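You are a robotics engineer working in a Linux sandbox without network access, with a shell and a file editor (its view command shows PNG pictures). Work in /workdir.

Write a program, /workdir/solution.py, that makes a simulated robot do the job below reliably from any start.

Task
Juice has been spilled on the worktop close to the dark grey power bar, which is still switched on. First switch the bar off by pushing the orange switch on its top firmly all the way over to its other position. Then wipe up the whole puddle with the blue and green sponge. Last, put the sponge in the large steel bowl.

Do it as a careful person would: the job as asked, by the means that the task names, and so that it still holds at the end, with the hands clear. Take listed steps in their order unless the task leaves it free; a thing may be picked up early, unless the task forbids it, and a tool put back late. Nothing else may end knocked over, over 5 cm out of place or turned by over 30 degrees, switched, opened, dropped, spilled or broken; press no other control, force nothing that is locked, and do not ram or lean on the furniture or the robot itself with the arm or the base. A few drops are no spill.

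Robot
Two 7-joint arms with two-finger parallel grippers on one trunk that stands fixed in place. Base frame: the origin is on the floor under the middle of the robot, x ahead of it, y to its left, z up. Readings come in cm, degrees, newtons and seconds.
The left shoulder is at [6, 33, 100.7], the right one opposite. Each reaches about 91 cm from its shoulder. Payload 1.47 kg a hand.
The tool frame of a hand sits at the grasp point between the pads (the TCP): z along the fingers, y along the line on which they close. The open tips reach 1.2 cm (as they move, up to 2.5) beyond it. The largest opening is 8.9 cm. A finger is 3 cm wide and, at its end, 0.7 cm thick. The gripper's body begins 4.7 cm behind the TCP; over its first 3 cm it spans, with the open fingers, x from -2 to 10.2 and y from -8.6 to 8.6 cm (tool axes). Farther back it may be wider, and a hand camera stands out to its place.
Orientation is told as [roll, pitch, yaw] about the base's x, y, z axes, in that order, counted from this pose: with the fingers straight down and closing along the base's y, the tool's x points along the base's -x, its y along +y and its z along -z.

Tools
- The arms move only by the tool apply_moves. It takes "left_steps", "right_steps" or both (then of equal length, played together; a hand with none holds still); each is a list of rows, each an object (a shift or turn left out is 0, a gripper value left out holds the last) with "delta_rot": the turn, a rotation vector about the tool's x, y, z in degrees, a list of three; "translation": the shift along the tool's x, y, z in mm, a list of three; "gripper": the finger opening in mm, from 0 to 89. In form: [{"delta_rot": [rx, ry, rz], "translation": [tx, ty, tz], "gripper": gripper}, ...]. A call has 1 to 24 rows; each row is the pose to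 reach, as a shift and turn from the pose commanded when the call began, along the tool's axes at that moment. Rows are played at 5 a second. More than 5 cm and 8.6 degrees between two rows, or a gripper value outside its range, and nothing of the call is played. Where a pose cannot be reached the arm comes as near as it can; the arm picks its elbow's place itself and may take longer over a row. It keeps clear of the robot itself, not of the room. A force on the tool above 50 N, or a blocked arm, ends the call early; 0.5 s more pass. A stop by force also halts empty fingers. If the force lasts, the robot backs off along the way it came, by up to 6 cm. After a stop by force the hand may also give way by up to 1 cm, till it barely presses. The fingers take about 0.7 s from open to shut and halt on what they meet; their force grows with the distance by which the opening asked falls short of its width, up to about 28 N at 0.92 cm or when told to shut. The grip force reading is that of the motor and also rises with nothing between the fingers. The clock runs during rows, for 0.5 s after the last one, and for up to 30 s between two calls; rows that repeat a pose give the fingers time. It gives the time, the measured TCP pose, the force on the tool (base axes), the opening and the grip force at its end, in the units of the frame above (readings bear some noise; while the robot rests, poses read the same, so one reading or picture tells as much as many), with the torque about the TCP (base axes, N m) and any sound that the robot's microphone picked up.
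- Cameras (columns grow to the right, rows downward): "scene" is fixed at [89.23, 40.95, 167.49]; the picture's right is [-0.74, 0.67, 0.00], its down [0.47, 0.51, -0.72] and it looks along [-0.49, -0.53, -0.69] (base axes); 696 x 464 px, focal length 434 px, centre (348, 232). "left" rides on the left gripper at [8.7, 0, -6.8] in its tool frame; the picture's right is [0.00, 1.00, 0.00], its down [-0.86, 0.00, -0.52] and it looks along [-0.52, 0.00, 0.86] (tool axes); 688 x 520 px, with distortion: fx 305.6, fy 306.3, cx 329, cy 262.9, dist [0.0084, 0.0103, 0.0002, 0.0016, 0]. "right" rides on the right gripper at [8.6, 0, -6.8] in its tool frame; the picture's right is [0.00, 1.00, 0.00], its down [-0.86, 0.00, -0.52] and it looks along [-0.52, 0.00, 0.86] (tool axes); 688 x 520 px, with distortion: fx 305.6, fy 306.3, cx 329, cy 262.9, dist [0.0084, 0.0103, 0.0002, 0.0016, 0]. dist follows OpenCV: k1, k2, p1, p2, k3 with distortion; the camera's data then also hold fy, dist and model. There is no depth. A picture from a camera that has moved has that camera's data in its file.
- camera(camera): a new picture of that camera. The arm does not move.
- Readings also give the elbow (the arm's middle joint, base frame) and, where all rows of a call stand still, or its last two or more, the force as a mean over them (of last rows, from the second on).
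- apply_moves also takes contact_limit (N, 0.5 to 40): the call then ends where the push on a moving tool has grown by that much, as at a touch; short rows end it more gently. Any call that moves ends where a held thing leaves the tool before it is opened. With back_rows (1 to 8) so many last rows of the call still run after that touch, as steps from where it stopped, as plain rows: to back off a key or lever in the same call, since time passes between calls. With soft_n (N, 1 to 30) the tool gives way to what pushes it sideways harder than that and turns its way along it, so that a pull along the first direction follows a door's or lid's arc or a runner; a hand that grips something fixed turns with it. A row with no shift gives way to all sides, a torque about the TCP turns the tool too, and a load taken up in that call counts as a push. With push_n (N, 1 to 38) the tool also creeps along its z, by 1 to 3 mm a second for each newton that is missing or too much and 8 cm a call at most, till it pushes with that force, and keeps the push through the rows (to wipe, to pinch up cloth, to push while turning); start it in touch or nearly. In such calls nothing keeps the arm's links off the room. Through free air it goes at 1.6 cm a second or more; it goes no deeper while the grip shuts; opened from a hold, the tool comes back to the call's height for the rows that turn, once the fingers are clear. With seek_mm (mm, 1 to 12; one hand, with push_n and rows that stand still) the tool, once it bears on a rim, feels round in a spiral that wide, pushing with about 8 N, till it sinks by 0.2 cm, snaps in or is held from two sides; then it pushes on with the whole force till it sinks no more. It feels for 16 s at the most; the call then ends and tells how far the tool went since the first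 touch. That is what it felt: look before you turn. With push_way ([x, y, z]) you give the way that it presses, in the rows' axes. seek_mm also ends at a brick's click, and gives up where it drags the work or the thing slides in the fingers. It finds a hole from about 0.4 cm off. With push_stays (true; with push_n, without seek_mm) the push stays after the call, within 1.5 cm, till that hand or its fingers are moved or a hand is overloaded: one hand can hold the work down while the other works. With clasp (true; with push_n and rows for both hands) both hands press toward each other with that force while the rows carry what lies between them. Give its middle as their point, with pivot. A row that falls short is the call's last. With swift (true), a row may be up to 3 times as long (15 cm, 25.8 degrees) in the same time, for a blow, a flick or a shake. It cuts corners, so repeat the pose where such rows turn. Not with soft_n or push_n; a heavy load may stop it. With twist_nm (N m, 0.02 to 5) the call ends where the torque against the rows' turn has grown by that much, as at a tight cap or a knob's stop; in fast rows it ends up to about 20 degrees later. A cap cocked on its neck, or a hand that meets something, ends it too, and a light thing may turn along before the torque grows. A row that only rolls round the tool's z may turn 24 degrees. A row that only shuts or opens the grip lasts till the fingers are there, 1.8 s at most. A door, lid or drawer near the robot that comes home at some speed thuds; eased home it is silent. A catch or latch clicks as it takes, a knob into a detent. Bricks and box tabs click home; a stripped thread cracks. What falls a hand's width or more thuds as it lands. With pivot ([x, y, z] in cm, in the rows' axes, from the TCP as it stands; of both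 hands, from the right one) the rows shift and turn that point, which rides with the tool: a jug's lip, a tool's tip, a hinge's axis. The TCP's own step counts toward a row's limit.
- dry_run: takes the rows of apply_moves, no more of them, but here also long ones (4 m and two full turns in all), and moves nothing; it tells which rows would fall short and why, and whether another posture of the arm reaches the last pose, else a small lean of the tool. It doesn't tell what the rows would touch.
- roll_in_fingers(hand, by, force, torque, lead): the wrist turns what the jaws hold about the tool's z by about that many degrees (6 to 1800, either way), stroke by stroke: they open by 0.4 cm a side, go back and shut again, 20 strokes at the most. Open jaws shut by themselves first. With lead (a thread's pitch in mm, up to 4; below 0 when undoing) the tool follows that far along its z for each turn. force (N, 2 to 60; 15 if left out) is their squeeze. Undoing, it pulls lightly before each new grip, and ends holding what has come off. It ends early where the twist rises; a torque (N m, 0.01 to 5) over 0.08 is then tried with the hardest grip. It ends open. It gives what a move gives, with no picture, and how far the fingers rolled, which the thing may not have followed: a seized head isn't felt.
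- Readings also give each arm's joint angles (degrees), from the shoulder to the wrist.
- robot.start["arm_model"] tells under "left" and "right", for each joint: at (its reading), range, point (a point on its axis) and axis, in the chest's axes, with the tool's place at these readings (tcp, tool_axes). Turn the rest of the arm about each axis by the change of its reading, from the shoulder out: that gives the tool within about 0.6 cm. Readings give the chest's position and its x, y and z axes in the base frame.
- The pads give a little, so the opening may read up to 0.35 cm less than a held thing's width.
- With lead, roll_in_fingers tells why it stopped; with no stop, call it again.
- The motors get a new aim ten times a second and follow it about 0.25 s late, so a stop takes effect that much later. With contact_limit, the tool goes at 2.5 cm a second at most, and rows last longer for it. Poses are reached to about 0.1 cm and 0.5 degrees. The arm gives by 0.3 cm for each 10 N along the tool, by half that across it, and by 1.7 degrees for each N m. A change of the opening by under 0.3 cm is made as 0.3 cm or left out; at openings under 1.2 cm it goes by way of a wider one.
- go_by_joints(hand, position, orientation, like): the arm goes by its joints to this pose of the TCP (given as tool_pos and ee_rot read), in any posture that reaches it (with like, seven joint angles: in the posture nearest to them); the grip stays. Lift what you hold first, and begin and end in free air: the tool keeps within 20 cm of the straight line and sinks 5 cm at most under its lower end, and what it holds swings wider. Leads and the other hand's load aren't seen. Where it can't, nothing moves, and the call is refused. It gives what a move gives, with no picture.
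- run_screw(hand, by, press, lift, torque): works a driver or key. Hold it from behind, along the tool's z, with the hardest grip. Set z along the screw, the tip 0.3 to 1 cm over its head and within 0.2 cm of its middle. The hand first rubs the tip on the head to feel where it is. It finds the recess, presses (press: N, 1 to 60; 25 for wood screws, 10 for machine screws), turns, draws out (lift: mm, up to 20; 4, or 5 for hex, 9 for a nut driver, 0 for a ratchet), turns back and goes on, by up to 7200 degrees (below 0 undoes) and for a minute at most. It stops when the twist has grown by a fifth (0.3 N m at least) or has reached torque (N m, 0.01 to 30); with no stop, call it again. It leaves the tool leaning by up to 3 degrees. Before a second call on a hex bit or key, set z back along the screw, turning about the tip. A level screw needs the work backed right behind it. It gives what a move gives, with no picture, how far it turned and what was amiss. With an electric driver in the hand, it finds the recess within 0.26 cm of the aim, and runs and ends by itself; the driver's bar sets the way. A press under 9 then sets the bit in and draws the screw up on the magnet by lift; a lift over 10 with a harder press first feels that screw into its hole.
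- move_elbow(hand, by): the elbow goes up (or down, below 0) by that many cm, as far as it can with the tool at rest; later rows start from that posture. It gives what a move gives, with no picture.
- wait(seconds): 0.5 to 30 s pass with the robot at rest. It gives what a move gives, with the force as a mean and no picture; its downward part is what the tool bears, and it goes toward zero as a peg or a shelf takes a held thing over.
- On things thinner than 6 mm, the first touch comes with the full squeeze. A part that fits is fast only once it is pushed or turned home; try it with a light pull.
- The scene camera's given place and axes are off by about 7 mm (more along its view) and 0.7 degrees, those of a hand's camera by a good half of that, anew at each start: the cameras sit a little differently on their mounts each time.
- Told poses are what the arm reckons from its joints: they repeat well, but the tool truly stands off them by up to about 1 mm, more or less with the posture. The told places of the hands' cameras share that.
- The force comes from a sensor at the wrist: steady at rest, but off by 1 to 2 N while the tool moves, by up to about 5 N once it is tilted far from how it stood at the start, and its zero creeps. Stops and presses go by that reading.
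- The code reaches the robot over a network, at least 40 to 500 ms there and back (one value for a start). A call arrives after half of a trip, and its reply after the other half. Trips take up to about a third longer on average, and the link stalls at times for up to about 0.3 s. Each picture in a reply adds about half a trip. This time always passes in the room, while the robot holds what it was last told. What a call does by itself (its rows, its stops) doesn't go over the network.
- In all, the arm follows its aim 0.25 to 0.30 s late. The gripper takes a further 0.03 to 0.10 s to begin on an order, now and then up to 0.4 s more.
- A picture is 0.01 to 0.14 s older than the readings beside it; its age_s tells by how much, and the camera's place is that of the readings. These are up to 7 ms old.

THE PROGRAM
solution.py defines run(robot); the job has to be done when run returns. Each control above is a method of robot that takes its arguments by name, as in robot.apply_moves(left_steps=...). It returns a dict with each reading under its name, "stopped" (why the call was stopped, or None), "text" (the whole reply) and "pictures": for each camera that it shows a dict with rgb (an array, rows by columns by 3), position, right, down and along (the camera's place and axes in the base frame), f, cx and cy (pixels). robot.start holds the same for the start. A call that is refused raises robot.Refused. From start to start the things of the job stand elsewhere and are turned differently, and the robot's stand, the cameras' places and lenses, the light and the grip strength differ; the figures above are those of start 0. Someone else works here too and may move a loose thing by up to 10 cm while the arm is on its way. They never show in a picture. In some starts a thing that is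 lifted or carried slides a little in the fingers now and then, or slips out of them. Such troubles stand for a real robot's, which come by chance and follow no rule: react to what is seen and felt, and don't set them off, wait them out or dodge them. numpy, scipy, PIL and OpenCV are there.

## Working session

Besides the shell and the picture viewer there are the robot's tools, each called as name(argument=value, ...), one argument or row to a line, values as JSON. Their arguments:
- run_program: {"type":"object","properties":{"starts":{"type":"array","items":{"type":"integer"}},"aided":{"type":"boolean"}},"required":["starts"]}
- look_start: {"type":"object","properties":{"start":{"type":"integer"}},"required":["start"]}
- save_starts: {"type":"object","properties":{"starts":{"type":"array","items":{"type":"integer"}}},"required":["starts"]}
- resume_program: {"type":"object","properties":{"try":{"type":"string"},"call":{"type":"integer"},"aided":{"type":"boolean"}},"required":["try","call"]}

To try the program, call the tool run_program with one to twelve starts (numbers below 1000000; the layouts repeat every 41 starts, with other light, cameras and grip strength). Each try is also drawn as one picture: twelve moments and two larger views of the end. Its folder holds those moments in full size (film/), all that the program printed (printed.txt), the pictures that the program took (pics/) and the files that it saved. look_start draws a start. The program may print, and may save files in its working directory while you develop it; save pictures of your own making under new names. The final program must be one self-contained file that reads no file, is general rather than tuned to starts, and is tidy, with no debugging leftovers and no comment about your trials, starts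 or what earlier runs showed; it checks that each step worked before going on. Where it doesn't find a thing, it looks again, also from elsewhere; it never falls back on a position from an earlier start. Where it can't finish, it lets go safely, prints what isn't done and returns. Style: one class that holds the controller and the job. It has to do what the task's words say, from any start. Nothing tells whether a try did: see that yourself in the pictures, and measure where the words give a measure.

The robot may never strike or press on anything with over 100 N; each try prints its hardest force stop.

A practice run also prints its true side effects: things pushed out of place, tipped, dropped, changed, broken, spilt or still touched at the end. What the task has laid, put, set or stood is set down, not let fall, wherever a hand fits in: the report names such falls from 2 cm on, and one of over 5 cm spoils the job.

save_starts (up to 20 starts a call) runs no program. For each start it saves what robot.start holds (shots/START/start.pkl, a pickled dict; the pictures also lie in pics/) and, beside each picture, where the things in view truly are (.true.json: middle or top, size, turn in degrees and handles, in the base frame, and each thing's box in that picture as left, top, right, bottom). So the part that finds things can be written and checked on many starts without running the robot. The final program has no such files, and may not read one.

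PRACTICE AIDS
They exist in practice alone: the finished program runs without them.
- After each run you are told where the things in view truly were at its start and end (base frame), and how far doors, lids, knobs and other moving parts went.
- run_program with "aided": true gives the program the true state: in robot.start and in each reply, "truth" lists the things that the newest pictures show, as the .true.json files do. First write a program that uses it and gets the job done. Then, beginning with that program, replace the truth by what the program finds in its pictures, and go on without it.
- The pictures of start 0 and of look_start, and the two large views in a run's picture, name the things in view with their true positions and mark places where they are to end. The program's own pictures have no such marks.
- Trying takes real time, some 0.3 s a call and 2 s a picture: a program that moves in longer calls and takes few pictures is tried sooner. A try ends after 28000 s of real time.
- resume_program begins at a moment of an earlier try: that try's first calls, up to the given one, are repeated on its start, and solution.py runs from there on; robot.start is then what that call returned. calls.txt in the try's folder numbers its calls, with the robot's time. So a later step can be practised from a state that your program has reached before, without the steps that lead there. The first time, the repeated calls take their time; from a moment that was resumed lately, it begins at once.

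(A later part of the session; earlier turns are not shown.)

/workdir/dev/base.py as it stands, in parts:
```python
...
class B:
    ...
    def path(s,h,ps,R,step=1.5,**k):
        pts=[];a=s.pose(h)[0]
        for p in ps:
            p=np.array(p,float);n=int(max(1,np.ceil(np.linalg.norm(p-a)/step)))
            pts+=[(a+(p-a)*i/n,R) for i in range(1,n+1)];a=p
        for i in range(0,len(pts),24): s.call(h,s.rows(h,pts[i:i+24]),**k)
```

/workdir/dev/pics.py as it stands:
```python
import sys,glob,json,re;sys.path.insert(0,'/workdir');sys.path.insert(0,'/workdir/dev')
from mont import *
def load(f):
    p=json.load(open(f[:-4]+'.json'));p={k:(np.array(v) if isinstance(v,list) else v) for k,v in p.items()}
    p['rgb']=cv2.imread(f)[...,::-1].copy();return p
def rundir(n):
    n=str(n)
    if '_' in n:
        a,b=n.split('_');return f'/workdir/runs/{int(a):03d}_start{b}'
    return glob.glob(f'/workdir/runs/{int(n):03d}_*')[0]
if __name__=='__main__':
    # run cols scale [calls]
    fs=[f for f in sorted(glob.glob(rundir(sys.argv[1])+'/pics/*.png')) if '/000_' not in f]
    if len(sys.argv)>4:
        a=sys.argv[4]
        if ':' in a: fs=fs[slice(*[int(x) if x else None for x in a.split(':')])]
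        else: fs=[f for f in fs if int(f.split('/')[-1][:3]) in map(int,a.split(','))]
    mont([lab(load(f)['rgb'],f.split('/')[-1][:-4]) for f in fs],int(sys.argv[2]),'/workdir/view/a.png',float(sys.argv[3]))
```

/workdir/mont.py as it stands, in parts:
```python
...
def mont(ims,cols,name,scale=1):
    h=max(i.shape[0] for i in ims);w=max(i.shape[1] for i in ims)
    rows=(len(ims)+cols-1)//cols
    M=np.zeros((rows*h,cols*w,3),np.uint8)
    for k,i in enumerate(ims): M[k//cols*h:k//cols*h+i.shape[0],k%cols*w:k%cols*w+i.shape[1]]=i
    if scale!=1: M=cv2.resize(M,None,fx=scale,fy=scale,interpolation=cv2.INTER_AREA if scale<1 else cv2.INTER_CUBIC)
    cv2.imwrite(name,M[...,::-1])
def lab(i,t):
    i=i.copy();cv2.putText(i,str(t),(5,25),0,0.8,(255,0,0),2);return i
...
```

```bash
cd /workdir && ls runs | tail -20; for s in 24 42 43 45 46 47 48 49; do echo $s; ls runs/015_start$s/pics/*.png | xargs -n1 basename | tr '\n' ' '; echo; done; cat runs/015_start24/trace.txt | cut -c1-220
```

```text
009_start24
009_start3
009_start9
010_start24
010_start25
010_start27
010_start3
010_start9
011_start24
012_start24
013_start24
014_start24
015_start24
015_start42
015_start43
015_start45
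015_start46
015_start47
015_start48
015_start49
24
000_left.png 000_right.png 000_scene.png 001_scene.png 005_left.png 029_left.png 030_scene.png 032_left.png 034_left.png 037_scene.png 041_right.png 042_scene.png 044_right.png 046_scene.png 047_right.png 049_right.png 052_right.png 082_right.png 085_right.png 087_scene.png 088_right.png 090_right.png 093_right.png 096_scene.png 122_left.png 124_scene.png 125_scene.png 127_right.png 139_right.png 
42
000_left.png 000_right.png 000_scene.png 001_scene.png 005_left.png 029_left.png 030_scene.png 032_left.png 034_left.png 037_scene.png 041_right.png 042_scene.png 044_right.png 047_scene.png 048_right.png 050_right.png 053_right.png 056_scene.png 084_left.png 087_scene.png 088_scene.png 090_right.png 102_right.png 
43
000_left.png 000_right.png 000_scene.png 001_scene.png 005_left.png 027_left.png 028_scene.png 030_left.png 032_left.png 035_scene.png 039_right.png 040_scene.png 042_right.png 045_scene.png 046_right.png 048_right.png 051_right.png 054_scene.png 082_left.png 084_scene.png 085_scene.png 089_right.png 101_right.png 
45
000_left.png 000_right.png 000_scene.png 001_scene.png 005_left.png 027_left.png 028_scene.png 030_left.png 032_left.png 035_scene.png 039_right.png 040_scene.png 042_right.png 045_scene.png 046_right.png 048_right.png 051_right.png 054_scene.png 083_left.png 086_scene.png 087_scene.png 089_right.png 102_right.png 
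46
000_left.png 000_right.png 000_scene.png 001_scene.png 005_left.png 025_left.png 026_scene.png 028_left.png 030_left.png 033_scene.png 037_right.png 038_scene.png 040_right.png 042_scene.png 043_right.png 045_right.png 048_right.png 051_scene.png 078_left.png 080_scene.png 081_scene.png 083_right.png 084_scene.png 086_right.png 098_right.png 
47
000_left.png 000_right.png 000_scene.png 001_scene.png 005_left.png 029_left.png 030_scene.png 032_left.png 034_left.png 037_scene.png 041_right.png 042_scene.png 044_right.png 047_scene.png 048_right.png 050_right.png 053_right.png 056_scene.png 084_left.png 086_scene.png 087_scene.png 090_right.png 103_right.png 
48
000_left.png 000_right.png 000_scene.png 001_scene.png 005_left.png 028_left.png 029_scene.png 031_left.png 033_left.png 036_scene.png 040_right.png 041_scene.png 043_right.png 045_scene.png 046_right.png 048_right.png 051_right.png 054_scene.png 081_left.png 084_scene.png 085_scene.png 087_right.png 100_right.png 
49
000_left.png 000_right.png 000_scene.png 001_scene.png 005_left.png 028_left.png 029_scene.png 031_left.png 033_left.png 036_scene.png 040_right.png 041_scene.png 043_right.png 046_scene.png 047_right.png 049_right.png 052_right.png 055_scene.png 082_left.png 085_scene.png 086_scene.png 088_right.png 101_right.png 
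  pic scene  = find_bar {place=[69.3,14.5] angle=272.00 score=0.74 end=[69.2,18.6]}
  t5.0 l n20 o0 to[61.1,16.5,110.1,-31.2,18.2] at[61.1,16.5,110.1] F[0.2,0.1,-0.1] w0.0/22.6 E129
  t6.0 l n2 o0 to[63.8,16.1,108.6,-16.3,20.0] at[63.8,16.2,108.6] F[0.1,0.1,-0.6] w0.0/22.5 E128
  pic left  = find_bar {place=[70.4,14.8] angle=271.00 score=0.79 end=[70.4,17.1]}
# push_switch 0.25
  t8.4 l n7 o0 to[70.5,10.3,97.5,1.0,10.0] at[70.5,10.3,97.6] F[-0.4,-0.1,0.4] w0.0/22.3 E119
  = force [-0.2,-0.2,-0.3]
  t11.9 l n9 c3.00 to[70.5,10.3,95.0,1.0,10.0] at[70.5,10.3,95.9] F[-0.2,0.0,0.6] w0.0/23.0 E118 stopped in row 8 (left hand): TOUCH
  = force [0.0,-0.2,-0.1]
  t14.2 l n4 c3.00 to[70.5,10.3,95.0,0.9,10.1] at[70.5,10.3,95.9] F[-0.1,0.0,0.4] w0.0/22.2 E119 stopped in row 3 (left hand): TOUCH
  t16.2 l n6  to[70.4,17.3,98.1,1.0,10.0] at[70.3,17.3,98.1] F[-0.1,0.0,-0.3] w0.0/22.4 E121
  t17.9 l n5 c5.00 to[70.4,17.3,96.2,1.0,10.0] at[70.3,17.4,96.2] F[0.0,0.0,-0.6] w0.0/22.5 E121
  = force [-0.1,0.2,-0.6]
  t22.4 l n20 c7.00 to[70.4,13.3,96.2,1.0,10.0] at[70.3,15.3,96.2] F[-0.2,1.8,-0.4] w0.0/22.9 E120 stopped in row 14 (left hand): TOUCH
  = force [-0.4,1.6,-0.7]
  t25.1 l n4  to[70.3,14.8,96.2,0.9,10.0] at[70.4,15.3,96.2] F[-2.7,6.2,-0.3] w0.0/22.3 E120
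  = force [-2.8,6.1,-0.2]
  t27.4 l n2  to[70.4,14.6,96.2,0.9,10.0] at[70.4,15.3,96.2] F[-5.8,9.1,0.2] w0.0/23.0 E120
  = force [-5.6,9.2,0.3]
  t31.5 l n11  to[70.3,15.9,96.2,0.9,10.0] at[70.3,15.8,96.2] F[-0.1,-0.2,-0.4] w0.0/22.6 E120
  = push_switch True
  t32.8 l n3  to[70.3,15.9,99.7,0.9,10.0] at[70.4,15.9,99.7] F[-0.1,0.1,-0.6] w0.0/22.3 E121
  t34.4 l n4  to[69.4,16.1,108.5,0.9,10.0] at[69.3,16.2,108.5] F[0.1,0.4,-0.3] w0.0/22.6 E121
  t35.9 l n3 o0 to[64.9,16.4,108.6,-15.8,20.0] at[64.9,16.5,108.6] F[0.0,0.0,-0.5] w0.0/22.7 E128
  pic left  = find_bar {place=[70.4,13.9] angle=271.50 score=0.81 end=[70.3,17.2]}
# survey_puddle
  pic scene  = find_puddle {place=[53.4,11.1]}
  t38.1 l n5 o0 to[48.1,13.6,108.6,-24.8,20.0] at[48.1,13.6,108.6] F[0.1,0.5,-0.2] w0.0/23.1 E129
  pic left  = find_puddle {place=[54.5,11.6]}
  t40.2 l n6 o0 to[51.9,16.8,108.6,-63.8,20.0] at[51.9,16.8,108.5] F[0.3,-0.2,-0.5] w0.0/22.5 E127
  pic left  = find_puddle {place=[54.2,11.8]}
  t43.2 l n10  to[44.0,39.0,116.7,9.0,10.0] at[43.9,39.1,116.4] F[-0.2,0.0,-0.4] w0.0/22.9 E127
# pick_up
  pic scene  = find_bowl {place=[58.5,-32.2] score=0.55}
  t48.1 r n20 o0 to[49.6,-28.2,122.4,36.6,16.0] at[49.7,-28.2,122.4] F[0.2,0.2,-0.3] w0.0/22.5 E130
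  t49.9 r n5 o0 to[52.7,-32.3,122.6,0.8,20.0] at[52.8,-32.3,122.6] F[0.0,0.2,-0.1] w0.0/22.6 E130
  pic right  = find_bowl {place=[59.2,-31.5] score=0.65}
  pic scene  = find_sponge {place=[62.5,2.0] angle=7.04 shape=(9.50,6.50,3.20) misfit=0.56}
  t53.0 r n10 o0 to[57.5,-1.0,108.6,31.8,20.0] at[57.6,-1.0,108.6] F[0.5,-0.3,-0.1] w0.0/21.9 E129
  pic right  = find_sponge {place=[63.4,2.7] angle=7.01 shape=(9.50,6.50,3.20) misfit=0.13}
  = plan_grasp {pose=[63.2,2.7,93.3,7.0,12.0] opening=8.85 squeeze=4.42 ahead=0.27 room=2.91 merit=2.09}
# grip_sponge {pose=[63.2,2.7,93.3,7.0,12.0] opening=8.85 squeeze=4.42 ahead=0.27 room=2.91 merit=2.09}
  t54.8 r n4 o8.85 to[62.3,2.2,108.5,7.0,12.0] at[62.3,2.2,108.6] F[0.0,-0.1,-0.1] w8.88/0.1 E122
  pic scene  = find_bowl {place=[58.5,-30.8] score=0.66}
  pic right  = find_sponge {place=[63.5,2.7] angle=7.33 shape=(9.50,6.50,3.20) misfit=0.33}
  t57.6 r n8  to[63.2,2.7,97.8,7.0,12.0] at[63.1,2.7,97.8] F[0.0,-0.1,0.0] w8.88/0.2 E123
  pic right  = find_sponge {place=[63.4,2.7] angle=6.74 shape=(9.50,6.50,3.20) misfit=0.31}
  t60.5 r n10 c5.00 to[63.1,2.6,93.3,7.0,12.0] at[63.1,2.7,93.2] F[0.2,0.0,0.1] w8.88/0.2 E122
  pic right  = find_sponge {place=[63.3,2.7] angle=6.64 shape=(9.50,6.50,3.20) misfit=0.26}
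  t62.7 r n4 o4.42 to[63.1,2.6,93.3,7.0,12.0] at[63.1,2.6,93.6] F[-1.4,-1.1,3.3] w4.6/8.1 E122
# lift_out
  t64.3 r n7 c6.00 to[60.6,2.6,93.7,7.0,12.0] at[62.5,2.5,93.7] F[2.6,-0.4,1.9] w4.6/7.4 E123 stopped in row 5 (right hand): TOUCH
# pull_free [-1.0,0.0]
  t65.4 r n2  to[63.1,2.6,93.3,7.0,12.0] at[62.9,2.7,93.4] F[-2.4,-2.1,5.5] w4.64/8.1 E122
  t67.5 r n4 o1.99 to[63.1,2.6,93.3,7.0,12.0] at[63.0,2.8,93.7] F[-2.3,-2.3,8.8] w2.48/20.7 E122
  = force [-2.4,-2.3,8.7]
  t70.3 r n5  to[61.6,2.6,93.3,7.0,12.0] at[62.1,2.6,93.8] F[10.0,0.2,6.5] w2.56/19.0 E123
  = force [9.8,0.3,6.5]
  t74.0 r n5  to[60.1,2.6,93.3,7.0,12.0] at[61.0,2.4,93.8] F[19.9,2.0,4.2] w2.48/21.5 E124
  = force [19.8,2.0,4.7]
  t76.8 r n5  to[58.6,2.6,93.3,7.0,12.0] at[60.2,2.2,93.8] F[31.5,3.8,1.8] w2.52/21.5 E125
  = force [31.4,3.6,1.9]
  t79.7 r n5  to[57.4,2.6,93.3,7.0,12.0] at[59.3,2.0,93.8] F[37.2,4.2,0.6] w2.48/20.8 E125
  = force [37.1,4.2,0.6]
  t82.7 r n3  to[56.7,2.6,93.3,7.0,12.0] at[58.7,2.0,93.8] F[40.9,5.0,-0.1] w2.56/18.5 E126
  = force [41.1,5.1,-0.1]
  t84.7 r n1  to[56.4,2.6,93.3,7.0,12.0] at[58.6,1.9,93.9] F[43.2,5.2,-0.6] w2.56/19.5 E126
  = force [43.2,5.0,-0.6]
  t86.8 r n1  to[56.3,2.6,93.3,7.0,12.0] at[56.3,2.9,93.7] F[3.3,1.4,6.6] w2.52/17.4 E126
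  = force [3.4,1.4,6.9]
  t88.8 r n1  to[56.3,2.6,93.3,7.0,12.0] at[56.3,2.9,93.7] F[3.4,1.3,6.8] w2.52/17.7 E126
  = lift_out False
  t91.7 r n4 o8.85 to[56.3,2.6,93.3,7.0,12.0] at[56.4,2.9,94.0] F[0.2,0.3,0.1] w8.8/0.1 E126
  = grip_sponge False
  t93.0 r n3  to[56.3,2.6,96.8,7.0,12.0] at[56.2,2.7,96.6] F[0.1,0.2,-0.2] w8.8/0.0 E126
  t94.8 r n5  to[56.3,2.6,108.5,7.0,12.0] at[56.3,2.7,108.3] F[0.2,0.2,0.1] w8.8/0.1 E126
  t96.3 r n4 o0 to[58.5,-0.4,108.6,31.9,20.0] at[58.5,-0.3,108.3] F[0.1,0.5,0.1] w0.0/22.6 E128
  pic right  = find_sponge {place=[56.8,3.2] angle=7.65 shape=(9.50,6.50,3.20) misfit=0.17}
  t98.1 r n4 o0 to[51.0,2.6,108.6,5.5,20.0] at[51.0,2.6,108.5] F[0.0,0.4,0.4] w0.0/22.4 E129
  pic right  = find_sponge {place=[56.8,3.2] angle=7.58 shape=(9.50,6.50,3.20) misfit=0.18}
  = plan_grasp {pose=[56.6,3.2,93.3,7.6,12.0] opening=8.85 squeeze=4.42 ahead=0.27 room=5.00 merit=2.07}
# grip_sponge {pose=[56.6,3.2,93.3,7.6,12.0] opening=8.85 squeeze=4.42 ahead=0.27 room=5.00 merit=2.07}
  t99.6 r n2 o8.85 to[56.6,3.2,108.5,7.6,12.0] at[56.6,3.2,108.2] F[0.2,0.2,0.2] w8.84/0.0 E126
  pic scene  = find_bowl {place=[58.5,-32.2] score=0.54}
  pic right  = find_sponge {place=[56.9,3.2] angle=7.98 shape=(9.50,6.50,3.20) misfit=0.23}
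  t102.4 r n8  to[56.6,3.2,97.8,7.6,12.0] at[56.5,3.2,97.6] F[0.1,0.4,0.1] w8.84/0.0 E126
  pic right  = find_sponge {place=[56.8,3.2] angle=7.75 shape=(9.50,6.50,3.20) misfit=0.05}
  t105.4 r n10 c5.00 to[56.5,3.1,93.3,7.6,12.0] at[56.4,3.2,93.0] F[0.1,0.3,-0.1] w8.84/0.1 E126
  pic right  = find_sponge {place=[56.7,3.2] angle=7.52 shape=(9.50,6.50,3.20) misfit=0.31}
  t107.5 r n4 o4.42 to[56.5,3.1,93.3,7.6,12.0] at[56.5,3.2,93.3] F[-0.8,-0.2,3.2] w4.6/8.0 E126
# lift_out
  t109.2 r n5 c15.00 to[56.5,3.1,95.8,7.6,12.0] at[56.4,3.2,95.5] F[0.2,0.2,-0.2] w4.56/6.6 E126
  = lift_out True
  = grip_sponge True
  pic scene  = find_bowl {place=[58.5,-32.2] score=0.55}
# rub arr(708, 2)
  t111.8 r n8  to[56.6,5.3,95.8,42.6,12.0] at[56.6,5.4,95.6] F[0.2,0.2,0.0] w4.56/7.5 E125
  = force [0.1,0.2,0.0]
  = force [0.1,0.2,-0.1]
  t116.6 r n11 c3.00 to[56.6,5.3,92.5,42.6,12.0] at[56.6,5.4,93.5] F[0.2,0.2,1.5] w4.56/7.5 E125 stopped in row 10 (right hand): TOUCH
  = force [0.2,0.2,1.1]
  = force [0.1,0.2,1.2]
  t119.8 r n1  to[56.6,5.4,93.0,42.3,11.7] at[56.6,5.4,93.3] F[-0.3,-0.2,3.9] w4.6/8.2 E125
  = force [-0.1,0.1,3.7]
  t121.8 r n1  to[56.6,5.4,92.8,42.3,11.7] at[56.6,5.4,93.2] F[-0.3,0.0,5.0] w4.6/8.9 E125
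  = force [-0.5,-0.2,5.0]
  t127.7 r n20  to[54.8,7.8,92.8,42.6,12.0] at[54.7,8.0,93.1] F[0.4,2.6,4.4] w4.6/8.1 E125
  t132.4 r n20  to[51.2,12.7,92.8,42.6,12.0] at[51.1,12.9,93.1] F[0.6,2.7,4.5] w4.6/7.6 E125
  t134.3 r n6  to[50.6,5.8,92.8,42.6,12.0] at[50.5,6.1,93.1] F[0.4,2.9,4.8] w4.6/8.4 E127
  = force [0.4,2.8,4.6]
  t140.2 r n20  to[52.8,7.9,92.8,42.6,12.0] at[52.7,8.2,93.1] F[0.5,2.9,4.5] w4.6/8.1 E126
  t144.9 r n20  to[57.2,12.1,92.8,42.6,12.0] at[57.1,12.4,93.1] F[0.1,2.6,4.2] w4.6/8.2 E122
  t146.8 r n6  to[56.6,5.3,92.8,42.6,12.0] at[56.5,5.6,93.1] F[0.2,2.7,4.5] w4.6/7.9 E125
  t148.1 r n3  to[56.6,5.3,95.8,42.6,12.0] at[56.5,5.3,95.8] F[-0.1,0.3,-0.1] w4.56/7.1 E125
  = rub True
  t150.0 r n6  to[56.0,-4.5,95.8,42.6,12.0] at[55.9,-4.5,95.7] F[0.0,0.4,-0.2] w4.56/6.9 E128
  t151.9 l n6 o0 to[48.0,21.2,108.6,-15.8,20.0] at[48.0,21.2,108.4] F[0.1,0.3,-0.3] w0.0/22.7 E128
  pic left  = juice_left ()
  t154.0 l n6  to[44.0,39.0,116.7,9.0,10.0] at[43.9,39.1,116.3] F[-0.2,-0.1,-0.4] w0.0/22.3 E127
  pic scene  = juice_left ()
# stow
  pic scene  = find_bowl {place=[58.5,-32.2] score=0.54}
  t159.1 r n19  to[59.5,-31.7,108.8,-28.4,12.0] at[59.6,-31.6,108.9] F[0.0,0.3,0.0] w4.56/7.1 E130
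  pic right  = find_bowl {place=[59.5,-30.8] score=0.63}
  t160.6 r n3  to[59.8,-30.9,107.8,-27.6,12.0] at[59.9,-30.9,107.9] F[-0.1,0.1,-0.1] w4.56/6.7 E130
# set_down 93.78
  t166.2 r n20 c6.00 to[59.8,-30.9,95.8,-27.6,12.0] at[60.0,-30.9,95.9] F[-0.1,0.2,-0.1] w4.56/7.0 E129
  = force [0.0,0.2,0.0]
  t169.8 r n9 c2.50 to[59.8,-30.9,93.3,-27.6,12.0] at[60.0,-30.9,93.9] F[-0.2,0.3,1.0] w4.56/7.5 E129 stopped in row 9 (right hand): TOUCH
  = force [-0.3,0.1,1.0]
  t172.5 r n4 o7.95 to[60.0,-30.9,93.9,-27.3,12.3] at[60.0,-30.9,93.9] F[0.0,0.2,0.2] w7.96/0.1 E129
  = set_down True
  = stow True
  t173.8 r n3  to[60.0,-30.9,97.4,-27.3,12.3] at[60.0,-30.9,97.4] F[-0.1,0.2,0.2] w7.96/0.0 E129
  t175.6 r n5  to[60.0,-30.9,108.5,-27.3,12.3] at[59.9,-31.0,108.5] F[0.0,0.2,0.4] w7.96/0.0 E130
  t177.3 r n5 o0 to[53.7,-31.0,108.6,2.4,20.0] at[53.6,-31.1,108.5] F[-0.1,0.1,0.2] w0.0/22.9 E130
  pic right  = find_sponge {place=[60.4,-30.9] angle=152.34 shape=(9.50,6.50,3.20) misfit=0.47}
# withdraw
  t178.5 l n1  to[44.0,39.0,116.7,9.0,10.0] at[43.9,39.1,116.4] F[-0.3,-0.1,-0.4] w0.0/23.0 E127
  t180.2 r n5  to[44.0,-39.0,116.7,-9.0,10.0] at[43.9,-39.1,116.6] F[0.2,0.5,0.1] w0.0/22.4 E130
```

```bash
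cd /workdir && cat dev/mont.py; cat > dev/postwipe.py <<'EOF'
import sys,glob;sys.path.insert(0,'/workdir/dev')
from pics import *
out=[]
for r in sys.argv[1:]:
  for d in sorted(glob.glob(f'/workdir/runs/{int(r):03d}_*')):
    fs=[f for f in sorted(glob.glob(d+'/pics/*_left.png'))]
    out.append(lab(load(fs[-1])['rgb'],d.split('/')[-1]+' '+fs[-1].split('/')[-1][:-4]))
mont(out,4,'/workdir/view/a.png',0.6)
EOF
python dev/postwipe.py 15
```

```text
cat: dev/mont.py: No such file or directory
```

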